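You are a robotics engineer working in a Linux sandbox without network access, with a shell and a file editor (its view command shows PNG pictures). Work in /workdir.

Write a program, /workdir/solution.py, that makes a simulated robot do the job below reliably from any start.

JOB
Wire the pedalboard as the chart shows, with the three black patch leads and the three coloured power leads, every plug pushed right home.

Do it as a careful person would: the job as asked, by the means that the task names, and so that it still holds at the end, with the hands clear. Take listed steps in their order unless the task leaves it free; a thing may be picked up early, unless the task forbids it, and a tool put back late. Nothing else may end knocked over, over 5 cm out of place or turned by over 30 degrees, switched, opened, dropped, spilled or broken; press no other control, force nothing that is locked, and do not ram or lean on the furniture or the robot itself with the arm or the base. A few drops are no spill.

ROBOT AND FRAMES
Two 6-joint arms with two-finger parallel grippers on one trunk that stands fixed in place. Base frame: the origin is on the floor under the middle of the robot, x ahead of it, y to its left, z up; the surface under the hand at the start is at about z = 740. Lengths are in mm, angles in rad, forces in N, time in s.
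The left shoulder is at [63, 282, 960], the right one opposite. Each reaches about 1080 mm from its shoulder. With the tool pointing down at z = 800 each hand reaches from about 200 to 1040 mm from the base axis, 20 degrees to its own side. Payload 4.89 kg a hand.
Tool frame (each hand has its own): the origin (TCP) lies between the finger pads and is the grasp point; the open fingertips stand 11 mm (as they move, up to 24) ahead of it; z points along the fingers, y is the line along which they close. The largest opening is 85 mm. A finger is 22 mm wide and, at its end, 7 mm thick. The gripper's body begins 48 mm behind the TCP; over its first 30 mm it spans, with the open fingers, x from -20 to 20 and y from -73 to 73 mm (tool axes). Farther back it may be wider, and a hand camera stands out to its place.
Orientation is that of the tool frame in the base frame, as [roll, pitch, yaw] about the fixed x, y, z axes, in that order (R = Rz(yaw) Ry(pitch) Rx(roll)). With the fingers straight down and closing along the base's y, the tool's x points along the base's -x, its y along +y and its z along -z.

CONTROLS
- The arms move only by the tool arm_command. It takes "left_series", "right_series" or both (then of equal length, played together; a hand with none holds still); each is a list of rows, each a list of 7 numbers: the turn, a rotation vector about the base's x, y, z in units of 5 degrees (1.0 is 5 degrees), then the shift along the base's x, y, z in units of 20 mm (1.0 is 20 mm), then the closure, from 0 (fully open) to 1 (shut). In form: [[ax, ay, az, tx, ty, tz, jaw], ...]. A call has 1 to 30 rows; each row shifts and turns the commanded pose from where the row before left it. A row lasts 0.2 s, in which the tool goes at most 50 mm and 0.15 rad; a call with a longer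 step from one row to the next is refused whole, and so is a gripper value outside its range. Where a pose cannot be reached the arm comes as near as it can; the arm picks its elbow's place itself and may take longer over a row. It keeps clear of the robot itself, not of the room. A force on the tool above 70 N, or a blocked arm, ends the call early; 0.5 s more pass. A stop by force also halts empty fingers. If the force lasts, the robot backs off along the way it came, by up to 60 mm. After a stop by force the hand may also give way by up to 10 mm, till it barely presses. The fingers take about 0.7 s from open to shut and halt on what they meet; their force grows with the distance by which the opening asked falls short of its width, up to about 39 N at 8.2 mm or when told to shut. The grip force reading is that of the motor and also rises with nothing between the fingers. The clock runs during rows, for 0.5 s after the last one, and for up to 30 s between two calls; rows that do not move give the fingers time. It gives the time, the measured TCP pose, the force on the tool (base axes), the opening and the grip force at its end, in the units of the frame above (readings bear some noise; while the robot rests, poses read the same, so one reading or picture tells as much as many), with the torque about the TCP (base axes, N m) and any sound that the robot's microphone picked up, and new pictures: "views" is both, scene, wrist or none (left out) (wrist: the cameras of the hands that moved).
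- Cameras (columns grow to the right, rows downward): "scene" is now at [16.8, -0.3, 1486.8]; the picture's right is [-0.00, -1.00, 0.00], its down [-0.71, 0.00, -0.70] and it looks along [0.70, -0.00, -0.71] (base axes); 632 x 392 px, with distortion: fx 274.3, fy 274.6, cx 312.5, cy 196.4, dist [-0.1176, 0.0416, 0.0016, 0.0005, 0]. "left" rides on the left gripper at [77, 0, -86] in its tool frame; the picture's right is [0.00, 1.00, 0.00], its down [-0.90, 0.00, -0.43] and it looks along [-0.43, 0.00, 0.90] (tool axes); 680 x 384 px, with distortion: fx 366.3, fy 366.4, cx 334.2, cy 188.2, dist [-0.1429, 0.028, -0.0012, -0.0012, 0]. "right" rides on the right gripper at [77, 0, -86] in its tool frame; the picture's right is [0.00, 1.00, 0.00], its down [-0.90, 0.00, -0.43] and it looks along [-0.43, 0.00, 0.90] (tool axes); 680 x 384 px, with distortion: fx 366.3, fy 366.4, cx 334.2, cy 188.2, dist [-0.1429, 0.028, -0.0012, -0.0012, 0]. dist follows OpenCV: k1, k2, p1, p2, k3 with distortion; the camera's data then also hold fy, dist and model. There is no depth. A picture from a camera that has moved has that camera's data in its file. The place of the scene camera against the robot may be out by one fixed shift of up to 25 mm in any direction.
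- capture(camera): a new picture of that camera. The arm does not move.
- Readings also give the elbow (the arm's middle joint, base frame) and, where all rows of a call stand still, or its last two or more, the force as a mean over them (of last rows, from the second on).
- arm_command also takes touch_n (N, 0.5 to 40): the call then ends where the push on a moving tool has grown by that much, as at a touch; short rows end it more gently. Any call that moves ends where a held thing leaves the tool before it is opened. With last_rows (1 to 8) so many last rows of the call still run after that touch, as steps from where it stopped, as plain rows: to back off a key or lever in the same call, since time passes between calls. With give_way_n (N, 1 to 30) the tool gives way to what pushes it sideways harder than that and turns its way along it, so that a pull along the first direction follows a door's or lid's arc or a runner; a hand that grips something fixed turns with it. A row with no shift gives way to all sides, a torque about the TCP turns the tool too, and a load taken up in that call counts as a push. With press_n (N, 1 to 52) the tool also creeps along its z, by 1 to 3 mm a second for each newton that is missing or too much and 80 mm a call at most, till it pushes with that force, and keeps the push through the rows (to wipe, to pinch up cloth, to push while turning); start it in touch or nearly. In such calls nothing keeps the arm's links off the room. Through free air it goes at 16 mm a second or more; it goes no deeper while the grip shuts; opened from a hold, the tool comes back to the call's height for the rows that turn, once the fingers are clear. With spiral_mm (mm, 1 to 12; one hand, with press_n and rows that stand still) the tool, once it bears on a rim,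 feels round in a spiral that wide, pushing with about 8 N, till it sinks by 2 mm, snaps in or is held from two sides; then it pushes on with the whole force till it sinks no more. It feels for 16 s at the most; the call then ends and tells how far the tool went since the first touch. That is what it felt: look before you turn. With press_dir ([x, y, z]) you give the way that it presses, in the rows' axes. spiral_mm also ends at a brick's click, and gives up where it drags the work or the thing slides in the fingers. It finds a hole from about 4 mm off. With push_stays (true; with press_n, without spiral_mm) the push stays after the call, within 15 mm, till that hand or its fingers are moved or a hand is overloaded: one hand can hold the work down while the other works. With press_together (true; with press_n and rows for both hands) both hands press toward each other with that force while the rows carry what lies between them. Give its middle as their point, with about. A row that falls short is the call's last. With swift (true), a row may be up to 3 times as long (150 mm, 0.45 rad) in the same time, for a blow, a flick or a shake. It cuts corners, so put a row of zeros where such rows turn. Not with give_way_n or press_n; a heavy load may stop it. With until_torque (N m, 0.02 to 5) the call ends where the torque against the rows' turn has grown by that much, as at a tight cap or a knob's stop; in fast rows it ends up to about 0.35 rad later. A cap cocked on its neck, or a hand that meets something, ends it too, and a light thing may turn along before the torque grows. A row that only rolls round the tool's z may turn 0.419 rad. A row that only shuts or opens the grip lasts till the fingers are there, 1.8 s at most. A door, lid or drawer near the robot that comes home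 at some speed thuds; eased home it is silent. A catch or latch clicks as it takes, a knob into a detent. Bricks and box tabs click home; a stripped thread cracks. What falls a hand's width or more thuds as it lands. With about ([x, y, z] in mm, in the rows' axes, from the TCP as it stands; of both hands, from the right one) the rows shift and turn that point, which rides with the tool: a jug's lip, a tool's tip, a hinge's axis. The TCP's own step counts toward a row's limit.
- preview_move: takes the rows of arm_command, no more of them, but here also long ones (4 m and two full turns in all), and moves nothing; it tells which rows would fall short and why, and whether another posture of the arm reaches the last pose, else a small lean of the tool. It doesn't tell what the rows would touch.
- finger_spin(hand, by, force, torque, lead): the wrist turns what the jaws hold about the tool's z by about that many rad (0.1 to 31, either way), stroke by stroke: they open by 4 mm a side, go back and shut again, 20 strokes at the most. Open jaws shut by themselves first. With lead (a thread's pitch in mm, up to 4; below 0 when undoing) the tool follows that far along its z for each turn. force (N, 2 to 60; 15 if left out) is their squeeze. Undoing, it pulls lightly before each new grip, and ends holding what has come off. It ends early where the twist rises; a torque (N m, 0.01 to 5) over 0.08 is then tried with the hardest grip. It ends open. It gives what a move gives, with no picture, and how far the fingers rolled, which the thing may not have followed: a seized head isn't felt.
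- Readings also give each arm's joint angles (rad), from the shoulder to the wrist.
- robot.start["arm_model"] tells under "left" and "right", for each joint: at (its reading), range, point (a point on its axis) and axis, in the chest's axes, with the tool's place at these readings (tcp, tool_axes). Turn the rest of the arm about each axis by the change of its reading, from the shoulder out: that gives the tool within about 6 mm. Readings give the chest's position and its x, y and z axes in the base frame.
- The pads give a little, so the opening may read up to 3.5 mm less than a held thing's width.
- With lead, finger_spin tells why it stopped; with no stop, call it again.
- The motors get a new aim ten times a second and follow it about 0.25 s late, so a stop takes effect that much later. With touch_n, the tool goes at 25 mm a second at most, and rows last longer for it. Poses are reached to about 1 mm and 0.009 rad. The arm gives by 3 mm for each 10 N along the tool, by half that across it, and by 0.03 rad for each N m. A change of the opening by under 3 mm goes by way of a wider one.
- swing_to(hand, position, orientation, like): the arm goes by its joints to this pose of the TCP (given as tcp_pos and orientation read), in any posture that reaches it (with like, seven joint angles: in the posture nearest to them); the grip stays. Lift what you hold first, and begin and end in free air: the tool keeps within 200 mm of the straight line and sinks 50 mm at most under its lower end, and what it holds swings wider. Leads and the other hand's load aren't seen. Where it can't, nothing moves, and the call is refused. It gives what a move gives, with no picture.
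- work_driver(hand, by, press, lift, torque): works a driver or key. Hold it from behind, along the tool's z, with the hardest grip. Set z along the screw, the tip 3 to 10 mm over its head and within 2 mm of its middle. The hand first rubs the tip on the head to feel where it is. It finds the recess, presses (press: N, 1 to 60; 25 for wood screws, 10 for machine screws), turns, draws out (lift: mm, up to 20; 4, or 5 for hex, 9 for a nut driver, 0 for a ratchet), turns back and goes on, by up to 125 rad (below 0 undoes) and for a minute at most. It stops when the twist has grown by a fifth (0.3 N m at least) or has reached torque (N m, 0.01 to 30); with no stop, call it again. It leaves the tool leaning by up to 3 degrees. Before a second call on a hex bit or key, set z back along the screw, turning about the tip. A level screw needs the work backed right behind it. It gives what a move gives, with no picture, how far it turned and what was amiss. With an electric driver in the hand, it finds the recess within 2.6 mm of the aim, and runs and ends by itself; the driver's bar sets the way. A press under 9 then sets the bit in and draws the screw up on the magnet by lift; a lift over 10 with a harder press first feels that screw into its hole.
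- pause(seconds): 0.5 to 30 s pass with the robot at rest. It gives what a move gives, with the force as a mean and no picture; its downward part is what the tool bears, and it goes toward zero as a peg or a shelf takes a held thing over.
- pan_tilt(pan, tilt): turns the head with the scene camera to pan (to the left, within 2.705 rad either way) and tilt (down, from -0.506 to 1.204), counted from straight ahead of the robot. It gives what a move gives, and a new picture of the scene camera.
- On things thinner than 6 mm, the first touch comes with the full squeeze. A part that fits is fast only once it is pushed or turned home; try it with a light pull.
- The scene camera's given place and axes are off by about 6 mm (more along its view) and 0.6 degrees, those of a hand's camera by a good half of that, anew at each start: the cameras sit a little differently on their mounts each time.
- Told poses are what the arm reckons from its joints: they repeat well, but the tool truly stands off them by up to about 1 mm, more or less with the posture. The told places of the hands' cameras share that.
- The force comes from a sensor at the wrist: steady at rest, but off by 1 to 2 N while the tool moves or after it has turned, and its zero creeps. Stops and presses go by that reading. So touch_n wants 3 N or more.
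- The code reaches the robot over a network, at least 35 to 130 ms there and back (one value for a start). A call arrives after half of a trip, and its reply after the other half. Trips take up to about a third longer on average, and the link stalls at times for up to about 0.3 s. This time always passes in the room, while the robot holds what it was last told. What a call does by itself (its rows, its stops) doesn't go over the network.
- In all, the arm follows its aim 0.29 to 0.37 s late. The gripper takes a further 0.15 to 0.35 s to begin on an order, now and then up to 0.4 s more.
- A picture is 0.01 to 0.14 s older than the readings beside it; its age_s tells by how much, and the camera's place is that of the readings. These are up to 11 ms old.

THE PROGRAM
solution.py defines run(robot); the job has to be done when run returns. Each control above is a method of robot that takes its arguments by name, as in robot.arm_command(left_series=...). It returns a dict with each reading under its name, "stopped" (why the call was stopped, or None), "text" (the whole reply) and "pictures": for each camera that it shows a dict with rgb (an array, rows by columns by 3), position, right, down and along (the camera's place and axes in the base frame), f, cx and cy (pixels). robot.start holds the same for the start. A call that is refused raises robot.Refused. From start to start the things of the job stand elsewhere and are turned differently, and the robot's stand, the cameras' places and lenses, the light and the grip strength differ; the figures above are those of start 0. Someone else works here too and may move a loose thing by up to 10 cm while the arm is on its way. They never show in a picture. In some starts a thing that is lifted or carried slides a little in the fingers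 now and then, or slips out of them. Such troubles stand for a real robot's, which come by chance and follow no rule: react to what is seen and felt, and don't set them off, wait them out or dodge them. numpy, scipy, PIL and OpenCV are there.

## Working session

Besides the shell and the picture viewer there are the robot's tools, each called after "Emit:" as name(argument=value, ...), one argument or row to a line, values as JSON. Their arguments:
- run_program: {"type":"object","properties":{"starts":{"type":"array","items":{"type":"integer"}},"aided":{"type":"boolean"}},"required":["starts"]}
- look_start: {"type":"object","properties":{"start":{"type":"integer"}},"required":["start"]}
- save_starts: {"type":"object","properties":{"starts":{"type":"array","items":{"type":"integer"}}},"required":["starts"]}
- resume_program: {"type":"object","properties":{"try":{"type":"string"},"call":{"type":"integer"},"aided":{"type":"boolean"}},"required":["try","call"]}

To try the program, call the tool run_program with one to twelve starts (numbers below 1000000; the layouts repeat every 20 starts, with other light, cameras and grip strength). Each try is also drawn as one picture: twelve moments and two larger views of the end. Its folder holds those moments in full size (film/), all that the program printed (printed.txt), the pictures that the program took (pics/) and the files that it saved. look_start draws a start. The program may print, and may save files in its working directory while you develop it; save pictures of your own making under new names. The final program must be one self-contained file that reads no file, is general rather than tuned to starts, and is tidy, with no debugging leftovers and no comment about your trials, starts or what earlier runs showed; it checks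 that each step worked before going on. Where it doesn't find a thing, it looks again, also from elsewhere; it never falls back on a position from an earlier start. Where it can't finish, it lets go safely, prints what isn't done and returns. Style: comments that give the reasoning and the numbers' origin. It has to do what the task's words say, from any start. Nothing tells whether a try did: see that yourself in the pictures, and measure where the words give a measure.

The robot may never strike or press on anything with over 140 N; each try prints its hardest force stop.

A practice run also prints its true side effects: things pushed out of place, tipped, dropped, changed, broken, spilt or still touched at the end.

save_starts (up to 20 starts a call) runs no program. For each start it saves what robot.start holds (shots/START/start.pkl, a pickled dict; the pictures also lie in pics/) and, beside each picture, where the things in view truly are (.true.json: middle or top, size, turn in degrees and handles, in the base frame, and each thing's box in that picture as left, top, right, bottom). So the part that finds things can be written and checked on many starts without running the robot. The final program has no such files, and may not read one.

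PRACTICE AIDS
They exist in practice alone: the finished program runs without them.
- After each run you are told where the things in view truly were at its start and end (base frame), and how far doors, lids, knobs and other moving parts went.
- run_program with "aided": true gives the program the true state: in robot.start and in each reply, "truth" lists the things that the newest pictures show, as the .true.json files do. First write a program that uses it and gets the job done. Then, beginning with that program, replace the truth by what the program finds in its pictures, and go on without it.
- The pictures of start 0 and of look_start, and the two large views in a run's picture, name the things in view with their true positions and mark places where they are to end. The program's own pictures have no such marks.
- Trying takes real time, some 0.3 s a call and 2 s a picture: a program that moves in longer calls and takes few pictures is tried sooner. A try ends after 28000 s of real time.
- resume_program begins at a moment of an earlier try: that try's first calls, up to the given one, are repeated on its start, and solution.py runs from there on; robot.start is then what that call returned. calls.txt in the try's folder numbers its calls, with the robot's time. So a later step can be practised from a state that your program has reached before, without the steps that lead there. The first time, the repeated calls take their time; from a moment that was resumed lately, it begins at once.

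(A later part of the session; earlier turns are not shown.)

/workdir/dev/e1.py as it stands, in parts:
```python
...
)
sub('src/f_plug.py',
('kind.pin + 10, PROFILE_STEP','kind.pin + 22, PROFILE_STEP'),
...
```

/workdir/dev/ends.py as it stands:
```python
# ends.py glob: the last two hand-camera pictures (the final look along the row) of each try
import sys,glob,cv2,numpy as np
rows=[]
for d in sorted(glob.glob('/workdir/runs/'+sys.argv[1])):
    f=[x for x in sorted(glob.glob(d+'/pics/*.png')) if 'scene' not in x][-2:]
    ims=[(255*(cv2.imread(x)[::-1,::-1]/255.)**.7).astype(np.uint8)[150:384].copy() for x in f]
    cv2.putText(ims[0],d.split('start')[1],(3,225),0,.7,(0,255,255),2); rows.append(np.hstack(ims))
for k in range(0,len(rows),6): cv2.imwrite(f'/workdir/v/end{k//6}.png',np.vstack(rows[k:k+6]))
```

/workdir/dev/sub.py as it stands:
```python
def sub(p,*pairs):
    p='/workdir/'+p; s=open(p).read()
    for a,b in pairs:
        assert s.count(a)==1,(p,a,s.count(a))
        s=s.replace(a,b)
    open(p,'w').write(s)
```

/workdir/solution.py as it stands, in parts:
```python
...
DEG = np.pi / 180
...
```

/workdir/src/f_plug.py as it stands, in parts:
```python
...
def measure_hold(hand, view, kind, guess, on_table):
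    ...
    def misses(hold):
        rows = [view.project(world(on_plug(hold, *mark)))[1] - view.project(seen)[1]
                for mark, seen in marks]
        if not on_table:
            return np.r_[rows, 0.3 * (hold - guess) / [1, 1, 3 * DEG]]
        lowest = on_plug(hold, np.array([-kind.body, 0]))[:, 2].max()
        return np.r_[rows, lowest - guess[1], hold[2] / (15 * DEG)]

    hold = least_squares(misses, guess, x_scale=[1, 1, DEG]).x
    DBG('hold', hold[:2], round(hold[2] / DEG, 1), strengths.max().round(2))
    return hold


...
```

View /workdir/v/a.png

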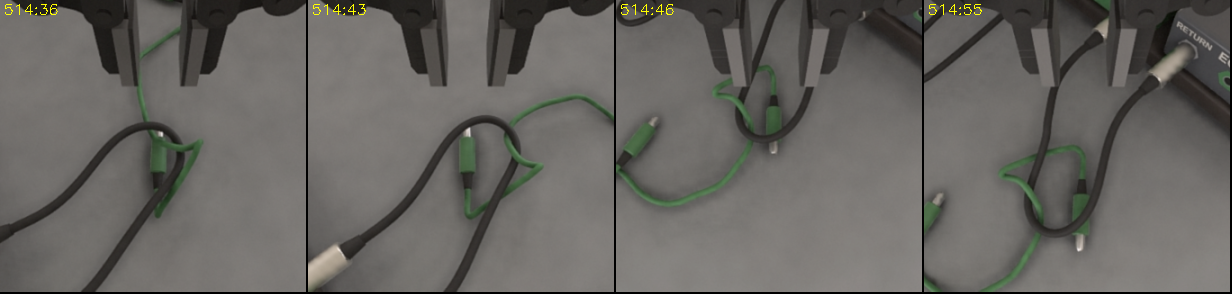

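```bash
cd /workdir && python3 - <<'E'
import sys; sys.path.insert(0,'dev')
from sub import sub
sub('src/f_plug.py',
('''    hold = least_squares(misses, guess, x_scale=[1, 1, DEG]).x
    DBG('hold', hold[:2], round(hold[2] / DEG, 1), strengths.max().round(2))
    return hold
''','''    DBG('hold', least_squares(misses, guess, x_scale=[1, 1, DEG]).x / [1, 1, DEG])
    return least_squares(misses, guess, x_scale=[1, 1, DEG]).x
'''))
E
dev/final.sh && cp solution.py final_v11.py && rm -rf src_v11 && cp -r src src_v11; diff final_v10.py solution.py | grep '^>' ; python3 -m pyflakes solution.py 2>&1 | head -3
```

```text
1540 solution.py
>     def plugs(self, kind, least=(0.33, 0.45, 0.45)):
>         """The plugs of this kind that lie on the table, surest first.
> 
>         least is how plainly body, sleeve and pin must show; a plain plug has 0.7 to 0.9 of each.
>         """
>             if (signs(place) > least).all():
>         # From some sides a pin is as grey as the table; here the place vouches for the match.
>         for seen in self.plugs(plug.kind, (0.33, 0.3, -1.0)):
>     return least_squares(misses, guess, x_scale=[1, 1, DEG]).x
>         if hand.move(shifted(pose, -CARRY * down), shifted(pose, -22 * down), speed=25, touch=TUG):
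>             self.located = False
>             raise Setback("something stands in the hand's way")
>     def follow(self, socket, place):
>         """Make up for a small shift of the board, from the place where a socket is seen or felt."""
>         shift = (place - socket_at(self.board, socket)) * [1, 1, 0]
>         self.board = Frame(self.board.origin + shift, self.board.yaw)
>         if np.linalg.norm(shift) > 3.5:     # more than either is off: it may have turned as well
>             self.located = False
>             hole = find_socket(view, self.board, socket, 7, size=5.0, least=0.7)
>             if hole is not None:
>                 self.follow(socket, view.cast([hole], socket_at(self.board, socket), UP)[0])
>                 if hole is None:
>                     self.follow(socket, hand.position + hand.axes @ on_plug(hold, 0.0))
>             if hole is None:
>         return [name for name, gap in gaps.items() if gap > 1.0]
>     def regrip(self, socket):
>         """Grip a plug that is in its socket. Gives its hold."""
>         over = self.above(-kind.grip, SOCKET_Y[socket], CLEAR)
>         gap = measure_gap(hand.look(shifted(over, 30 * UP), over), self.board, socket, kind)
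>         pose = self.facing(socket, hold, gap or 0.0)
>         if hand.move(shifted(pose, 40 * UP), pose, speed=10, touch=4):
>             self.located = False
>     def push_again(self, socket):
>         kind, hold = self.plugged[socket], self.regrip(socket)
>         kind, hold = self.plugged[socket], self.regrip(socket)
>     def mend(self, step, socket):
>             step(socket)
>                 home = [name for name in proud if self.mend(self.push_again, name)]
>                 proud = [name for name in self.inspect() if name not in home]
python3.13: No module named pyflakes
```

Emit:
run_program(
  starts=[601,605,606,607,609,610,612,616,617,619,700214,850003],
)

```text
start 601: the program ran to its end; ended at 1147 s after 401 calls; force stops 0; side effects: none; picture: runs/045_start601/film.png
truly, at the start (base frame, mm): black patch lead middle [737.0, 331.0, 744.0]; patch plug middle [829.0, 352.0, 746.0], turned -91.0 degrees; patch plug middle [829.0, 318.0, 746.0], turned -91.0 degrees; black patch lead middle [627.0, 398.0, 744.0]; patch plug middle [721.0, 392.0, 746.0], turned -104.0 degrees; patch plug middle [713.0, 359.0, 746.0], turned -104.0 degrees; black patch lead middle [567.0, 495.0, 744.0]; patch plug middle [660.0, 481.0, 746.0], turned -109.0 degrees; patch plug middle [649.0, 449.0, 746.0], turned -108.0 degrees; green power lead middle [625.0, -300.0, 744.0]; green power plug middle [709.0, -270.0, 745.0], turned -83.0 degrees; green power plug middle [715.0, -305.0, 745.0], turned -82.0 degrees; blue power lead middle [715.0, -275.0, 742.0]; blue power plug middle [836.0, -270.0, 745.0], turned -96.0 degrees; blue power plug middle [828.0, -303.0, 745.0], turned -95.0 degrees; orange power lead middle [782.0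, -397.0, 742.0]
truly, at the end (base frame, mm): black patch lead middle [573.0, -75.0, 764.0]; patch plug middle [661.0, -48.0, 783.0], turned -91.0 degrees; patch plug middle [661.0, -96.0, 783.0], turned -90.0 degrees; black patch lead middle [570.0, 33.0, 772.0]; patch plug middle [661.0, 57.0, 783.0], turned -90.0 degrees; patch plug middle [661.0, 12.0, 783.0], turned -90.0 degrees; black patch lead middle [570.0, 138.0, 773.0]; patch plug middle [662.0, 162.0, 783.0], turned -90.0 degrees; patch plug middle [662.0, 117.0, 783.0], turned -90.0 degrees; green power lead middle [574.0, -75.0, 764.0]; green power plug middle [656.0, -18.0, 783.0], turned -90.0 degrees; green power plug middle [656.0, -127.0, 783.0], turned -91.0 degrees; blue power lead middle [557.0, -33.0, 768.0]; blue power plug middle [656.0, 87.0, 783.0], turned -90.0 degrees; blue power plug middle [655.0, -157.0, 783.0], turned -90.0 degrees; orange power lead middle [550.0, 0.0, 764.0]
POWER CHORUS: the fingers shut on nothing
CHORUS 9V: something keeps the fingers from closing round the plug
All twelve plugs are home.

start 605: the program ran to its end; ended at 1005 s after 350 calls; force stops 0; side effects: none; picture: runs/045_start605/film.png
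truly, at the start (base frame, mm): black patch lead middle [514.0, 174.0, 744.0]; patch plug middle [599.0, 215.0, 746.0], turned -74.0 degrees; patch plug middle [608.0, 182.0, 746.0], turned -74.0 degrees; black patch lead middle [705.0, 337.0, 744.0]; patch plug middle [799.0, 336.0, 746.0], turned -101.0 degrees; patch plug middle [793.0, 302.0, 746.0], turned -101.0 degrees; black patch lead middle [573.0, 373.0, 744.0]; patch plug middle [658.0, 412.0, 746.0], turned -76.0 degrees; patch plug middle [667.0, 379.0, 746.0], turned -76.0 degrees; green power lead middle [563.0, -290.0, 743.0]; green power plug middle [652.0, -304.0, 745.0], turned -110.0 degrees; green power plug middle [640.0, -336.0, 745.0], turned -110.0 degrees; blue power lead middle [711.0, -375.0, 742.0]; blue power plug middle [828.0, -351.0, 745.0], turned -87.0 degrees; blue power plug middle [830.0, -385.0, 745.0], turned -87.0 degrees; orange power lead middle [760.0, -427.0, 742.0]
truly, at the end (base frame, mm): black patch lead middle [581.0, 80.0, 773.0]; patch plug middle [673.0, 105.0, 783.0], turned -89.0 degrees; patch plug middle [673.0, 60.0, 783.0], turned -89.0 degrees; black patch lead middle [583.0, -26.0, 771.0]; patch plug middle [674.0, 0.0, 783.0], turned -89.0 degrees; patch plug middle [675.0, -45.0, 783.0], turned -89.0 degrees; black patch lead middle [584.0, -131.0, 774.0]; patch plug middle [676.0, -105.0, 783.0], turned -89.0 degrees; patch plug middle [676.0, -152.0, 783.0], turned -89.0 degrees; green power lead middle [586.0, -131.0, 778.0]; green power plug middle [671.0, -184.0, 783.0], turned 90.0 degrees; green power plug middle [670.0, -75.0, 783.0], turned 92.0 degrees; blue power lead middle [573.0, -90.0, 769.0]; blue power plug middle [668.0, 30.0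, 783.0], turned -89.0 degrees; blue power plug middle [672.0, -214.0, 783.0], turned -89.0 degrees; orange power lead middle [565.0, -57.0, 764.0]
All twelve plugs are home.

start 606: the program ran to its end; ended at 1003 s after 357 calls; force stops 0; side effects: none; picture: runs/045_start606/film.png
truly, at the start (base frame, mm): black patch lead middle [653.0, 360.0, 744.0]; patch plug middle [746.0, 378.0, 746.0], turned -89.0 degrees; patch plug middle [746.0, 344.0, 746.0], turned -89.0 degrees; black patch lead middle [734.0, 456.0, 744.0]; patch plug middle [828.0, 451.0, 746.0], turned -104.0 degrees; patch plug middle [820.0, 417.0, 746.0], turned -104.0 degrees; black patch lead middle [685.0, 509.0, 744.0]; patch plug middle [770.0, 549.0, 746.0], turned -75.0 degrees; patch plug middle [779.0, 516.0, 746.0], turned -75.0 degrees; green power lead middle [691.0, -263.0, 742.0]; green power plug middle [759.0, -204.0, 745.0], turned -60.0 degrees; green power plug middle [776.0, -234.0, 745.0], turned -60.0 degrees; blue power lead middle [780.0, -245.0, 746.0]; blue power plug middle [897.0, -266.0, 745.0], turned -108.0 degrees; blue power plug middle [886.0, -298.0, 745.0], turned -108.0 degrees; orange power lead middle [630.0, -392.0, 742.0]
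truly, at the end (base frame, mm): black patch lead middle [615.0, 207.0, 771.0]; patch plug middle [701.0, 178.0, 783.0], turned -93.0 degrees; patch plug middle [703.0, 223.0, 783.0], turned -92.0 degrees; black patch lead middle [601.0, -4.0, 774.0]; patch plug middle [694.0, 13.0, 783.0], turned -93.0 degrees; patch plug middle [692.0, -34.0, 783.0], turned -93.0 degrees; black patch lead middle [606.0, 98.0, 772.0]; patch plug middle [698.0, 118.0, 783.0], turned -93.0 degrees; patch plug middle [696.0, 73.0, 783.0], turned -92.0 degrees; green power lead middle [609.0, -12.0, 774.0]; green power plug middle [685.0, -66.0, 783.0], turned -93.0 degrees; green power plug middle [689.0, 42.0, 783.0], turned -90.0 degrees; blue power lead middle [588.0, 31.0, 770.0]; blue power plug middle [694.0, 148.0, 783.0], turned -92.0 degrees; blue power plug middle [684.0, -96.0, 783.0], turned -93.0 degrees; orange power lead middle [586.0, 69.0, 764.0]
POWER ECHO: something keeps the fingers from closing round the plug
All twelve plugs are home.

start 607: the program ran to its end; ended at 996 s after 363 calls; force stops 0; side effects: none; picture: runs/045_start607/film.png
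truly, at the start (base frame, mm): black patch lead middle [720.0, 312.0, 744.0]; patch plug middle [813.0, 327.0, 746.0], turned -91.0 degrees; patch plug middle [812.0, 293.0, 746.0], turned -91.0 degrees; black patch lead middle [842.0, 431.0, 747.0]; patch plug middle [928.0, 394.0, 747.0], turned -125.0 degrees; patch plug middle [912.0, 367.0, 747.0], turned -122.0 degrees; black patch lead middle [868.0, 443.0, 745.0]; patch plug middle [936.0, 510.0, 747.0], turned -56.0 degrees; patch plug middle [960.0, 469.0, 746.0], turned -63.0 degrees; green power lead middle [683.0, -287.0, 743.0]; green power plug middle [769.0, -261.0, 745.0], turned -84.0 degrees; green power plug middle [772.0, -295.0, 745.0], turned -84.0 degrees; blue power lead middle [840.0, -353.0, 742.0]; blue power plug middle [927.0, -271.0, 745.0], turned -55.0 degrees; blue power plug middle [946.0, -298.0, 745.0], turned -55.0 degrees; orange power lead middle [895.0, -306.0, 743.0]
truly, at the end (base frame, mm): black patch lead middle [707.0, 57.0, 767.0]; patch plug middle [788.0, 27.0, 783.0], turned -97.0 degrees; patch plug middle [793.0, 71.0, 783.0], turned -96.0 degrees; black patch lead middle [689.0, -45.0, 771.0]; patch plug middle [782.0, -33.0, 783.0], turned -97.0 degrees; patch plug middle [776.0, -80.0, 783.0], turned -96.0 degrees; black patch lead middle [712.0, 162.0, 772.0]; patch plug middle [805.0, 176.0, 783.0], turned -97.0 degrees; patch plug middle [800.0, 131.0, 783.0], turned -96.0 degrees; green power lead middle [690.0, -49.0, 771.0]; green power plug middle [780.0, -3.0, 783.0], turned -96.0 degrees; green power plug middle [768.0, -111.0, 783.0], turned -97.0 degrees; blue power lead middle [681.0, -12.0, 765.0]; blue power plug middle [792.0, 102.0,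 783.0], turned -96.0 degrees; blue power plug middle [764.0, -141.0, 783.0], turned -97.0 degrees; orange power lead middle [675.0, 34.0, 765.0]
ECHO IN: something keeps the fingers from closing round the plug
All twelve plugs are home.

start 609: the program ran to its end; ended at 1088 s after 406 calls; force stops 0; side effects: none; picture: runs/045_start609/film.png
truly, at the start (base frame, mm): black patch lead middle [727.0, 220.0, 744.0]; patch plug middle [797.0, 281.0, 746.0], turned -56.0 degrees; patch plug middle [816.0, 253.0, 746.0], turned -56.0 degrees; black patch lead middle [552.0, 302.0, 744.0]; patch plug middle [638.0, 342.0, 747.0], turned -76.0 degrees; patch plug middle [646.0, 308.0, 746.0], turned -76.0 degrees; black patch lead middle [701.0, 382.0, 744.0]; patch plug middle [771.0, 445.0, 746.0], turned -59.0 degrees; patch plug middle [789.0, 416.0, 746.0], turned -59.0 degrees; green power lead middle [467.0, -204.0, 743.0]; green power plug middle [555.0, -221.0, 745.0], turned -112.0 degrees; green power plug middle [542.0, -253.0, 745.0], turned -112.0 degrees; blue power lead middle [674.0, -292.0, 742.0]; blue power plug middle [788.0, -333.0, 745.0], turned -127.0 degrees; blue power plug middle [768.0, -360.0, 745.0], turned -127.0 degrees; orange power lead middle [677.0, -446.0, 742.0]
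truly, at the end (base frame, mm): black patch lead middle [575.0, -12.0, 800.0]; patch plug middle [617.0, -5.0, 783.0], turned -81.0 degrees; patch plug middle [623.0, -49.0, 783.0], turned -83.0 degrees; black patch lead middle [543.0, -146.0, 775.0]; patch plug middle [631.0, -109.0, 783.0], turned -82.0 degrees; patch plug middle [638.0, -155.0, 783.0], turned -82.0 degrees; black patch lead middle [515.0, 63.0, 773.0]; patch plug middle [602.0, 99.0, 783.0], turned -82.0 degrees; patch plug middle [609.0, 55.0, 783.0], turned -82.0 degrees; green power lead middle [548.0, -145.0, 765.0]; green power plug middle [622.0, -80.0, 783.0], turned -82.0 degrees; green power plug middle [637.0, -187.0, 783.0], turned -83.0 degrees; blue power lead middle [588.0, -91.0, 766.0]; blue power plug middle [607.0, 25.0, 782.0], turned -83.0 degrees; blue power plug middle [641.0, -217.0, 783.0], turned 98.0 degrees; orange power lead middle [514.0, -73.0, 765.0]
CHORUS 9V: the plug doesn't go in
All twelve plugs are home.

start 610: the program ran to its end; ended at 964 s after 341 calls; force stops 0; side effects: none; picture: runs/045_start610/film.png
truly, at the start (base frame, mm): black patch lead middle [611.0, 257.0, 744.0]; patch plug middle [703.0, 278.0, 746.0], turned -88.0 degrees; patch plug middle [705.0, 244.0, 746.0], turned -88.0 degrees; black patch lead middle [651.0, 329.0, 744.0]; patch plug middle [742.0, 351.0, 746.0], turned -87.0 degrees; patch plug middle [744.0, 317.0, 746.0], turned -87.0 degrees; black patch lead middle [682.0, 437.0, 744.0]; patch plug middle [776.0, 437.0, 746.0], turned -101.0 degrees; patch plug middle [770.0, 403.0, 746.0], turned -100.0 degrees; green power lead middle [505.0, -351.0, 743.0]; green power plug middle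 [589.0, -320.0, 745.0], turned -81.0 degrees; green power plug middle [594.0, -353.0, 745.0], turned -81.0 degrees; blue power lead middle [649.0, -390.0, 742.0]; blue power plug middle [756.0, -337.0, 745.0], turned -71.0 degrees; blue power plug middle [767.0, -369.0, 745.0], turned -71.0 degrees; orange power lead middle [603.0, -541.0, 742.0]
truly, at the end (base frame, mm): black patch lead middle [490.0, 78.0, 771.0]; patch plug middle [579.0, 59.0, 783.0], turned -85.0 degrees; patch plug middle [575.0, 104.0, 783.0], turned -85.0 degrees; black patch lead middle [504.0, -138.0, 775.0]; patch plug middle [593.0, -105.0, 783.0], turned -85.0 degrees; patch plug middle [597.0, -152.0, 783.0], turned -85.0 degrees; black patch lead middle [495.0, -33.0, 772.0]; patch plug middle [584.0, -1.0, 783.0], turned -85.0 degrees; patch plug middle [588.0, -46.0, 783.0], turned -85.0 degrees; green power lead middle [509.0, -138.0, 764.0]; green power plug middle [585.0, -76.0, 783.0], turned -85.0 degrees; green power plug middle [595.0, -185.0, 783.0], turned -85.0 degrees; blue power lead middle [490.0, -99.0, 769.0]; blue power plug middle [576.0, 29.0, 783.0], turned -85.0 degrees; blue power plug middle [597.0, -214.0, 783.0], turned -85.0 degrees; orange power lead middle [479.0, -64.0, 764.0]
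All twelve plugs are home.

start 612: the program ran to its end; ended at 1137 s after 389 calls; force stops 0; side effects: none; picture: runs/045_start612/film.png
truly, at the start (base frame, mm): black patch lead middle [632.0, 258.0, 744.0]; patch plug middle [726.0, 269.0, 746.0], turned -94.0 degrees; patch plug middle [724.0, 235.0, 746.0], turned -94.0 degrees; black patch lead middle [828.0, 377.0, 744.0]; patch plug middle [913.0, 337.0, 746.0], turned -125.0 degrees; patch plug middle [894.0, 309.0, 746.0], turned -125.0 degrees; black patch lead middle [658.0, 435.0, 744.0]; patch plug middle [751.0, 451.0, 746.0], turned -91.0 degrees; patch plug middle [750.0, 417.0, 746.0], turned -91.0 degrees; green power lead middle [667.0, -340.0, 743.0]; green power plug middle [753.0, -312.0, 745.0], turned -83.0 degrees; green power plug middle [757.0, -346.0, 745.0], turned -83.0 degrees; blue power lead middle [752.0, -387.0, 742.0]; blue power plug middle [844.0, -311.0, 745.0], turned -59.0 degrees; blue power plug middle [862.0, -340.0, 745.0], turned -59.0 degrees; orange power lead middle [937.0, -393.0, 742.0]
truly, at the end (base frame, mm): black patch lead middle [674.0, 91.0, 773.0]; patch plug middle [767.0, 109.0, 783.0], turned -93.0 degrees; patch plug middle [764.0, 64.0, 783.0], turned -93.0 degrees; black patch lead middle [668.0, -14.0, 772.0]; patch plug middle [761.0, 4.0, 783.0], turned -94.0 degrees; patch plug middle [758.0, -40.0, 783.0], turned -93.0 degrees; black patch lead middle [662.0, -120.0, 774.0]; patch plug middle [755.0, -100.0, 783.0], turned -93.0 degrees; patch plug middle [752.0, -147.0, 783.0], turned -93.0 degrees; green power lead middle [665.0, -119.0, 776.0]; green power plug middle [751.0, -70.0, 783.0], turned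 -93.0 degrees; green power plug middle [745.0, -179.0, 783.0], turned -93.0 degrees; blue power lead middle [653.0, -80.0, 770.0]; blue power plug middle [757.0, 35.0, 783.0], turned -93.0 degrees; blue power plug middle [743.0, -209.0, 783.0], turned -94.0 degrees; orange power lead middle [647.0, -46.0, 764.0]
POWER CHORUS: something keeps the fingers from closing round the plug
All twelve plugs are home.

start 616: the program ran to its end; ended at 1192 s after 424 calls; force stops 0; side effects: none; picture: runs/045_start616/film.png
truly, at the start (base frame, mm): black patch lead middle [635.0, 266.0, 744.0]; patch plug middle [728.0, 277.0, 746.0], turned -93.0 degrees; patch plug middle [726.0, 244.0, 746.0], turned -93.0 degrees; black patch lead middle [535.0, 291.0, 747.0]; patch plug middle [613.0, 335.0, 747.0], turned 128.0 degrees; patch plug middle [625.0, 304.0, 748.0], turned 92.0 degrees; black patch lead middle [590.0, 404.0, 744.0]; patch plug middle [676.0, 446.0, 746.0], turned -73.0 degrees; patch plug middle [682.0, 414.0, 746.0], turned -73.0 degrees; green power lead middle [769.0, -299.0, 743.0]; green power plug middle [858.0, -308.0, 745.0], turned -107.0 degrees; green power plug middle [848.0, -341.0, 745.0], turned -106.0 degrees; blue power lead middle [604.0, -353.0, 743.0]; blue power plug middle [720.0, -321.0, 745.0], turned -81.0 degrees; blue power plug middle [723.0, -365.0, 745.0], turned -95.0 degrees; orange power lead middle [770.0, -374.0, 742.0]
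truly, at the end (base frame, mm): black patch lead middle [557.0, 91.0, 772.0]; patch plug middle [645.0, 70.0, 783.0], turned -88.0 degrees; patch plug middle [643.0, 115.0, 783.0], turned -87.0 degrees; black patch lead middle [557.0, -17.0, 777.0]; patch plug middle [650.0, -35.0, 783.0], turned 92.0 degrees; patch plug middle [648.0, 10.0, 783.0], turned 92.0 degrees; black patch lead middle [562.0, -124.0, 775.0]; patch plug middle [653.0, -95.0, 783.0], turned -88.0 degrees; patch plug middle [655.0, -142.0, 783.0], turned -88.0 degrees; green power lead middle [570.0, -128.0, 767.0]; green power plug middle [651.0, -174.0, 783.0], turned 93.0 degrees; green power plug middle [646.0, -65.0, 783.0], turned 92.0 degrees; blue power lead middle [549.0, -91.0, 774.0]; blue power plug middle [641.0, 40.0, 783.0], turned -88.0 degrees; blue power plug middle [652.0, -204.0, 783.0], turned -88.0 degrees; orange power lead middle [539.0, -52.0, 763.0]
POWER ECHO: something keeps the fingers from closing round the plug
POWER CHORUS: something keeps the fingers from closing round the plug
POWER CHORUS: something keeps the fingers from closing round the plug
All twelve plugs are home.

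start 617: the program ran to its end; ended at 1159 s after 401 calls; force stops 0; side effects: none; picture: runs/045_start617/film.png
truly, at the start (base frame, mm): black patch lead middle [627.0, 262.0, 744.0]; patch plug middle [719.0, 280.0, 746.0], turned -90.0 degrees; patch plug middle [719.0, 246.0, 746.0], turned -90.0 degrees; black patch lead middle [624.0, 330.0, 744.0]; patch plug middle [717.0, 346.0, 746.0], turned -91.0 degrees; patch plug middle [717.0, 312.0, 746.0], turned -91.0 degrees; black patch lead middle [587.0, 393.0, 744.0]; patch plug middle [666.0, 445.0, 746.0], turned -67.0 degrees; patch plug middle [679.0, 414.0, 746.0], turned -67.0 degrees; green power lead middle [605.0, -300.0, 743.0]; green power plug middle [695.0, -298.0, 745.0], turned -99.0 degrees; green power plug middle [689.0, -331.0, 745.0], turned -99.0 degrees; blue power lead middle [680.0, -355.0, 743.0]; blue power plug middle [795.0, -317.0, 745.0], turned -99.0 degrees; blue power plug middle [789.0, -351.0, 745.0], turned -99.0 degrees; orange power lead middle [794.0, -402.0, 742.0]
truly, at the end (base frame, mm): black patch lead middle [563.0, 94.0, 771.0]; patch plug middle [651.0, 75.0, 783.0], turned -86.0 degrees; patch plug middle [648.0, 120.0, 783.0], turned -85.0 degrees; black patch lead middle [575.0, -122.0, 772.0]; patch plug middle [665.0, -89.0, 783.0], turned -86.0 degrees; patch plug middle [668.0, -136.0, 783.0], turned -85.0 degrees; black patch lead middle [567.0, -16.0, 773.0]; patch plug middle [656.0, 15.0, 783.0], turned -86.0 degrees; patch plug middle [660.0, -29.0, 783.0], turned -85.0 degrees; green power lead middle [578.0, -123.0, 775.0]; green power plug middle [657.0, -60.0, 783.0], turned -85.0 degrees; green power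 plug middle [666.0, -168.0, 783.0], turned -86.0 degrees; blue power lead middle [564.0, -91.0, 767.0]; blue power plug middle [649.0, 45.0, 783.0], turned -85.0 degrees; blue power plug middle [668.0, -198.0, 783.0], turned -86.0 degrees; orange power lead middle [549.0, -49.0, 765.0]
POWER CHORUS: the fingers shut on nothing
All twelve plugs are home.

start 619: the program ran to its end; ended at 981 s after 353 calls; force stops 0; side effects: none; picture: runs/045_start619/film.png
truly, at the start (base frame, mm): black patch lead middle [532.0, 303.0, 744.0]; patch plug middle [621.0, 274.0, 746.0], turned -118.0 degrees; patch plug middle [605.0, 244.0, 746.0], turned -118.0 degrees; black patch lead middle [606.0, 361.0, 744.0]; patch plug middle [697.0, 387.0, 746.0], turned -85.0 degrees; patch plug middle [700.0, 353.0, 746.0], turned -85.0 degrees; black patch lead middle [689.0, 476.0, 744.0]; patch plug middle [783.0, 472.0, 746.0], turned -102.0 degrees; patch plug middle [776.0, 439.0, 746.0], turned -102.0 degrees; green power lead middle [575.0, -253.0, 745.0]; green power plug middle [623.0, -180.0, 745.0], turned -49.0 degrees; green power plug middle [659.0, -210.0, 745.0], turned -56.0 degrees; blue power lead middle [592.0, -297.0, 742.0]; blue power plug middle [710.0, -319.0, 745.0], turned -105.0 degrees; blue power plug middle [698.0, -350.0, 745.0], turned -109.0 degrees; orange power lead middle [667.0, -487.0, 742.0]
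truly, at the end (base frame, mm): black patch lead middle [607.0, -62.0, 775.0]; patch plug middle [699.0, -36.0, 783.0], turned -89.0 degrees; patch plug middle [699.0, -83.0, 783.0], turned -89.0 degrees; black patch lead middle [606.0, 44.0, 772.0]; patch plug middle [697.0, 69.0, 783.0], turned -89.0 degrees; patch plug middle [698.0, 24.0, 783.0], turned -89.0 degrees; black patch lead middle [604.0, 149.0, 773.0]; patch plug middle [695.0, 174.0, 783.0], turned -89.0 degrees; patch plug middle [696.0, 129.0, 783.0], turned -89.0 degrees; green power lead middle [612.0, -62.0, 765.0]; green power plug middle [693.0, -6.0, 783.0], turned -89.0 degrees; green power plug middle [694.0, -115.0, 783.0], turned -89.0 degrees; blue power lead middle [595.0, -24.0, 767.0]; blue power plug middle [691.0, 99.0, 783.0], turned -89.0 degrees; blue power plug middle [695.0, -145.0, 783.0], turned -89.0 degrees; orange power lead middle [586.0, 12.0, 766.0]
All twelve plugs are home.

start 700214: the program ran to its end; ended at 1107 s after 390 calls; force stops 0; side effects: none; picture: runs/045_start700214/film.png
truly, at the start (base frame, mm): black patch lead middle [757.0, 258.0, 744.0]; patch plug middle [850.0, 270.0, 746.0], turned -93.0 degrees; patch plug middle [848.0, 236.0, 746.0], turned -93.0 degrees; black patch lead middle [850.0, 381.0, 744.0]; patch plug middle [944.0, 377.0, 746.0], turned -115.0 degrees; patch plug middle [930.0, 346.0, 746.0], turned -115.0 degrees; black patch lead middle [716.0, 378.0, 744.0]; patch plug middle [794.0, 431.0, 746.0], turned -66.0 degrees; patch plug middle [807.0, 400.0, 746.0], turned -66.0 degrees; green power lead middle [704.0, -318.0, 743.0]; green power plug middle [793.0, -307.0, 745.0], turned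 -94.0 degrees; green power plug middle [791.0, -341.0, 745.0], turned -94.0 degrees; blue power lead middle [900.0, -372.0, 742.0]; blue power plug middle [1019.0, -365.0, 745.0], turned -95.0 degrees; blue power plug middle [1016.0, -399.0, 745.0], turned -95.0 degrees; orange power lead middle [861.0, -543.0, 742.0]
truly, at the end (base frame, mm): black patch lead middle [670.0, 59.0, 772.0]; patch plug middle [761.0, 50.0, 783.0], turned -80.0 degrees; patch plug middle [753.0, 94.0, 783.0], turned -78.0 degrees; black patch lead middle [712.0, -169.0, 779.0]; patch plug middle [792.0, -112.0, 783.0], turned -79.0 degrees; patch plug middle [800.0, -158.0, 783.0], turned -79.0 degrees; black patch lead middle [687.0, -50.0, 771.0]; patch plug middle [772.0, -9.0, 783.0], turned -79.0 degrees; patch plug middle [780.0, -53.0, 783.0], turned -79.0 degrees; green power lead middle [711.0, -153.0, 765.0]; green power plug middle [781.0, -84.0, 783.0], turned -79.0 degrees; green power plug middle [801.0, -191.0, 783.0], turned -80.0 degrees; blue power lead middle [688.0, -114.0, 769.0]; blue power plug middle [761.0, 19.0, 783.0], turned -79.0 degrees; blue power plug middle [807.0, -220.0, 783.0], turned -79.0 degrees; orange power lead middle [676.0, -89.0, 770.0]
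All twelve plugs are home.

start 850003: the program ran to its end; ended at 1091 s after 380 calls; force stops 0; side effects: none; picture: runs/045_start850003/film.png
truly, at the start (base frame, mm): black patch lead middle [666.0, 349.0, 744.0]; patch plug middle [753.0, 315.0, 746.0], turned -122.0 degrees; patch plug middle [735.0, 286.0, 746.0], turned -122.0 degrees; black patch lead middle [845.0, 416.0, 744.0]; patch plug middle [938.0, 404.0, 746.0], turned -108.0 degrees; patch plug middle [928.0, 371.0, 746.0], turned -108.0 degrees; black patch lead middle [819.0, 538.0, 744.0]; patch plug middle [907.0, 506.0, 746.0], turned -120.0 degrees; patch plug middle [890.0, 476.0, 746.0], turned -120.0 degrees; green power lead middle [668.0, -230.0, 744.0]; green power plug middle [762.0, -245.0, 745.0], turned -110.0 degrees; green power plug middle [731.0, -293.0, 745.0], turned -115.0 degrees; blue power lead middle [743.0, -254.0, 742.0]; blue power plug middle [870.0, -280.0, 745.0], turned -110.0 degrees; blue power plug middle [836.0, -303.0, 745.0], turned -93.0 degrees; orange power lead middle [857.0, -467.0, 742.0]
truly, at the end (base frame, mm): black patch lead middle [708.0, -60.0, 775.0]; patch plug middle [801.0, -40.0, 783.0], turned -93.0 degrees; patch plug middle [799.0, -86.0, 783.0], turned -93.0 degrees; black patch lead middle [714.0, 46.0, 773.0]; patch plug middle [806.0, 65.0, 783.0], turned -93.0 degrees; patch plug middle [804.0, 20.0, 783.0], turned -93.0 degrees; black patch lead middle [719.0, 151.0, 773.0]; patch plug middle [812.0, 170.0, 783.0], turned -93.0 degrees; patch plug middle [809.0, 125.0, 783.0], turned -93.0 degrees; green power lead middle [712.0, -59.0, 770.0]; green power plug middle [798.0, -9.0,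 783.0], turned -93.0 degrees; green power plug middle [792.0, -118.0, 783.0], turned -93.0 degrees; blue power lead middle [700.0, -23.0, 767.0]; blue power plug middle [803.0, 96.0, 783.0], turned -93.0 degrees; blue power plug middle [791.0, -148.0, 783.0], turned -93.0 degrees; orange power lead middle [694.0, 13.0, 766.0]
All twelve plugs are home.
```

```bash
cd /workdir && cmp solution.py final_v11.py && echo same && wc -l solution.py && python3 dev/ends.py '045_*' && ls v | head -50
```

```text
same
1540 solution.py
1.png
2.png
a.png
b.png
end0.png
end1.png
sheet0.png
sheet1.png
```

View /workdir/v/end0.png

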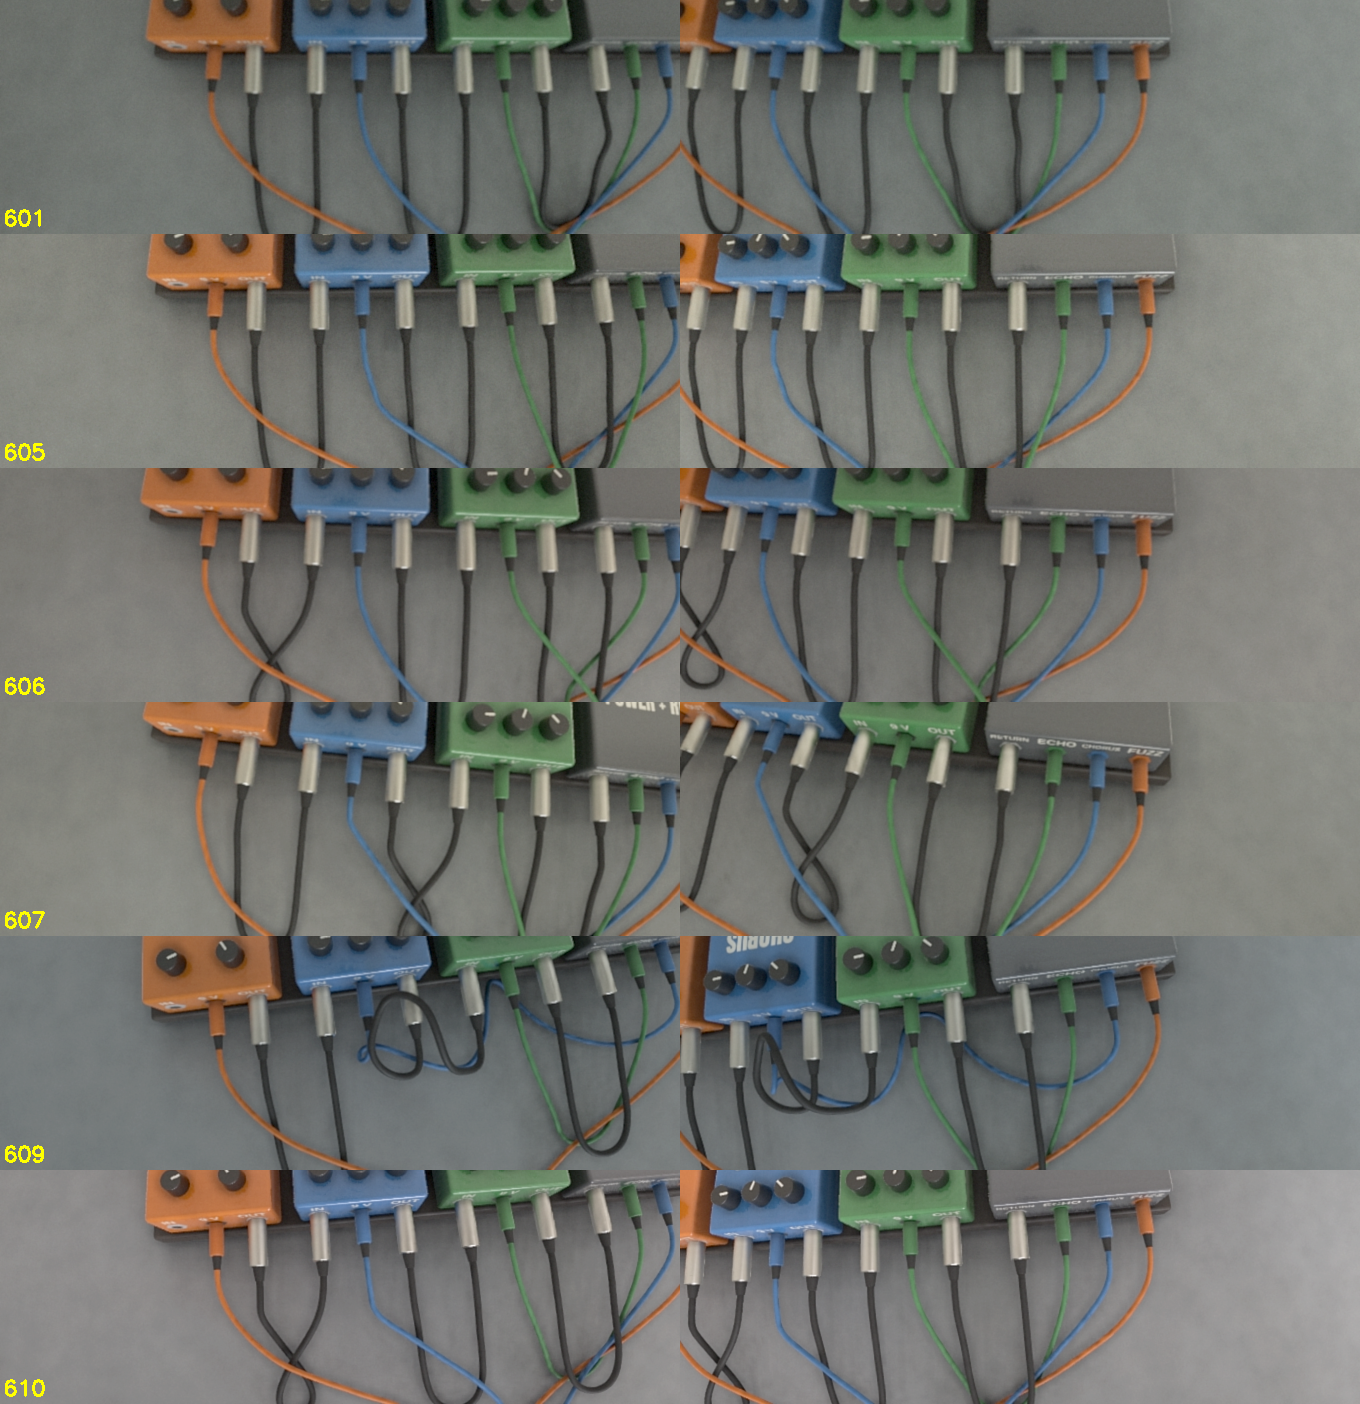

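View /workdir/v/end1.png

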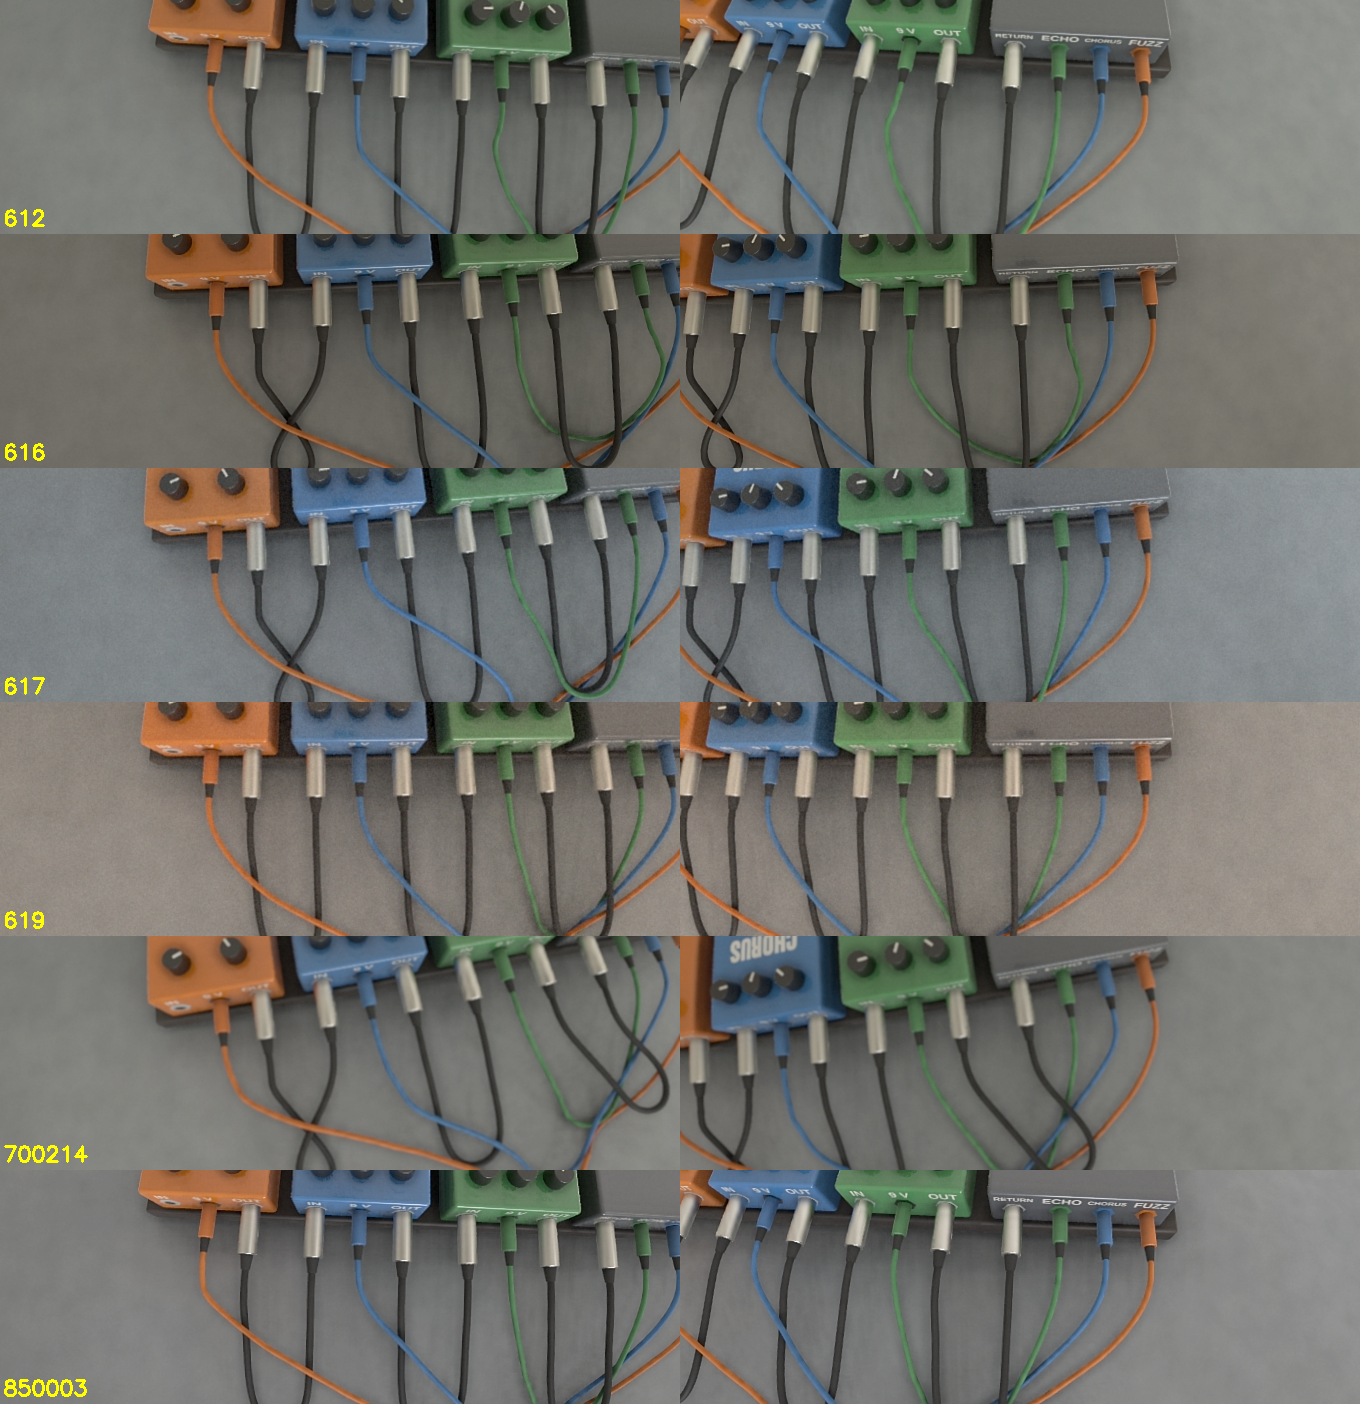

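```bash
cd /workdir && cmp solution.py final_v11.py && echo same && grep -nEi "truth|open\(|imwrite|\.save|pickle|debug|TODO|trial|start [0-9]|earlier run|/workdir" solution.py; python3 -m pyflakes solution.py 2>&1 | head; sed -n 1,120p solution.py
```

```text
same
python3.13: No module named pyflakes
"""Wire the pedalboard: three black patch leads and three coloured power leads.

The board is found with the head camera. Each hand camera is then calibrated on the row of
sockets. Plug after plug is found on the table, gripped from above, led low over the table to
its socket and pushed in level till it snaps and stands still. A plug that the fingers can't get
round is first drawn onto bare table. At the end the row of plugs is looked over, and what is
amiss is done again. Lengths are in mm, angles in rad, forces in N.
"""
from contextlib import suppress
from dataclasses import dataclass

import cv2
import numpy as np
from scipy import ndimage
from scipy.optimize import least_squares, minimize
from scipy.spatial.transform import Rotation

DEG = np.pi / 180
UP = np.array([0.0, 0.0, 1.0])
TABLE_Z = 740.0                 # from the brief; the fingertips feel for the exact height

# The board's frame: origin on the table under the middle of the socket faces, x into the
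# board, y to the left. Its measures were taken from hand-camera pictures, to about 0.2 mm.
SOCKET_HEIGHT = 43.0
SOCKET_Y = {
    "FUZZ IN": 205, "FUZZ 9V": 175, "FUZZ OUT": 145,
    "CHORUS IN": 100, "CHORUS 9V": 70, "CHORUS OUT": 40,
    "ECHO IN": -5, "ECHO 9V": -35, "ECHO OUT": -65,
    "RETURN": -112, "POWER ECHO": -144, "POWER CHORUS": -174, "POWER FUZZ": -204,
}
PEDAL_Y = {"orange": 175, "blue": 70, "green": -35}
PEDAL_HALF_WIDTH, PEDAL_DEPTH, PEDAL_FOOT, PEDAL_TOP, KNOB_TOP = 45, 112, 23, 65, 85
BOARD_FRONT, BOARD_BACK, BOARD_HALF_WIDTH = -4, 124, 235

# OpenCV hue (0 to 180) of each colour's paint and plastic, and how far a colour cast moves it.
HUES = {"orange": (10, 10), "green": (60, 24), "blue": (105, 14)}


@dataclass(frozen=True)
class Kind:
    """A kind of lead. Its plugs are a metal pin, a body and a black sleeve, in that order."""
    colour: str
    cable: float                # length from sleeve to sleeve
    pin: float = 10.0
    body: float = 24.0
    radius: float = 5.0
    grip: float = 15.5          # behind the body's front: keeps the 22 mm fingers off the pedal
    drag: float = 5.5           # the force at which it slides in, as read at the wrist
    side: int = -1              # the side of the board (1: left) on which it is looked for first


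SLEEVE = 10.0
PATCH = Kind("black", 230, pin=30.0, body=34.0, radius=6.5, grip=17.5, drag=10.5, side=1)
GREEN, BLUE, ORANGE = Kind("green", 274), Kind("blue", 394), Kind("orange", 514)

# The chart: "Black patch leads: OUT to the next IN, the last to RETURN. Power leads go by
# colour." The short loops are laid before the long ones that pass over them.
WIRING = [
    (PATCH, "RETURN", "ECHO OUT"), (PATCH, "ECHO IN", "CHORUS OUT"),
    (PATCH, "CHORUS IN", "FUZZ OUT"), (GREEN, "POWER ECHO", "ECHO 9V"),
    (BLUE, "POWER CHORUS", "CHORUS 9V"), (ORANGE, "POWER FUZZ", "FUZZ 9V"),
]


class Setback(Exception):
    """A step didn't work; it is tried again after a fresh look."""


# ---------------------------------------------------------------- geometry

def turn(vector):
    return Rotation.from_rotvec(vector).as_matrix()


def heading(yaw):
    return np.array([np.cos(yaw), np.sin(yaw), 0.0])


def wrapped(angle):
    return (angle + np.pi) % (2 * np.pi) - np.pi


def pose_of(position, yaw, lean=0.0, toward=None):
    """A tool pose as [x, y, z, yaw, tilt about x, tilt about y].

    The fingers point down and close across the heading yaw, with the camera behind them; lean
    then swings their tips to the heading toward (else yaw). yaw isn't wrapped, so that a move
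    between two poses turns the wrist the way that is meant.
    """
    tilt = lean * np.cross(heading(yaw if toward is None else toward), UP)
    return np.array([*position, yaw, *tilt[:2]])


def axes_of(pose):
    return turn([*pose[4:], 0.0]) @ turn(pose[3] * UP) @ np.diag([-1.0, 1.0, -1.0])


def tilt_of(pose):
    """How far the fingers are from pointing straight down, in degrees."""
    return np.linalg.norm(pose[4:]) / DEG


def shifted(pose, shift):
    return pose + np.r_[shift, 0.0, 0.0, 0.0]


def grid(*axes):
    return np.stack(np.meshgrid(*axes, indexing="ij"), -1)


def box(xs, ys, zs):
    return grid(xs, ys, zs).reshape(-1, 3).astype(float)


@dataclass
class Frame:
    """A level frame: an origin and the heading of its x axis."""
    origin: np.ndarray
    yaw: float
```

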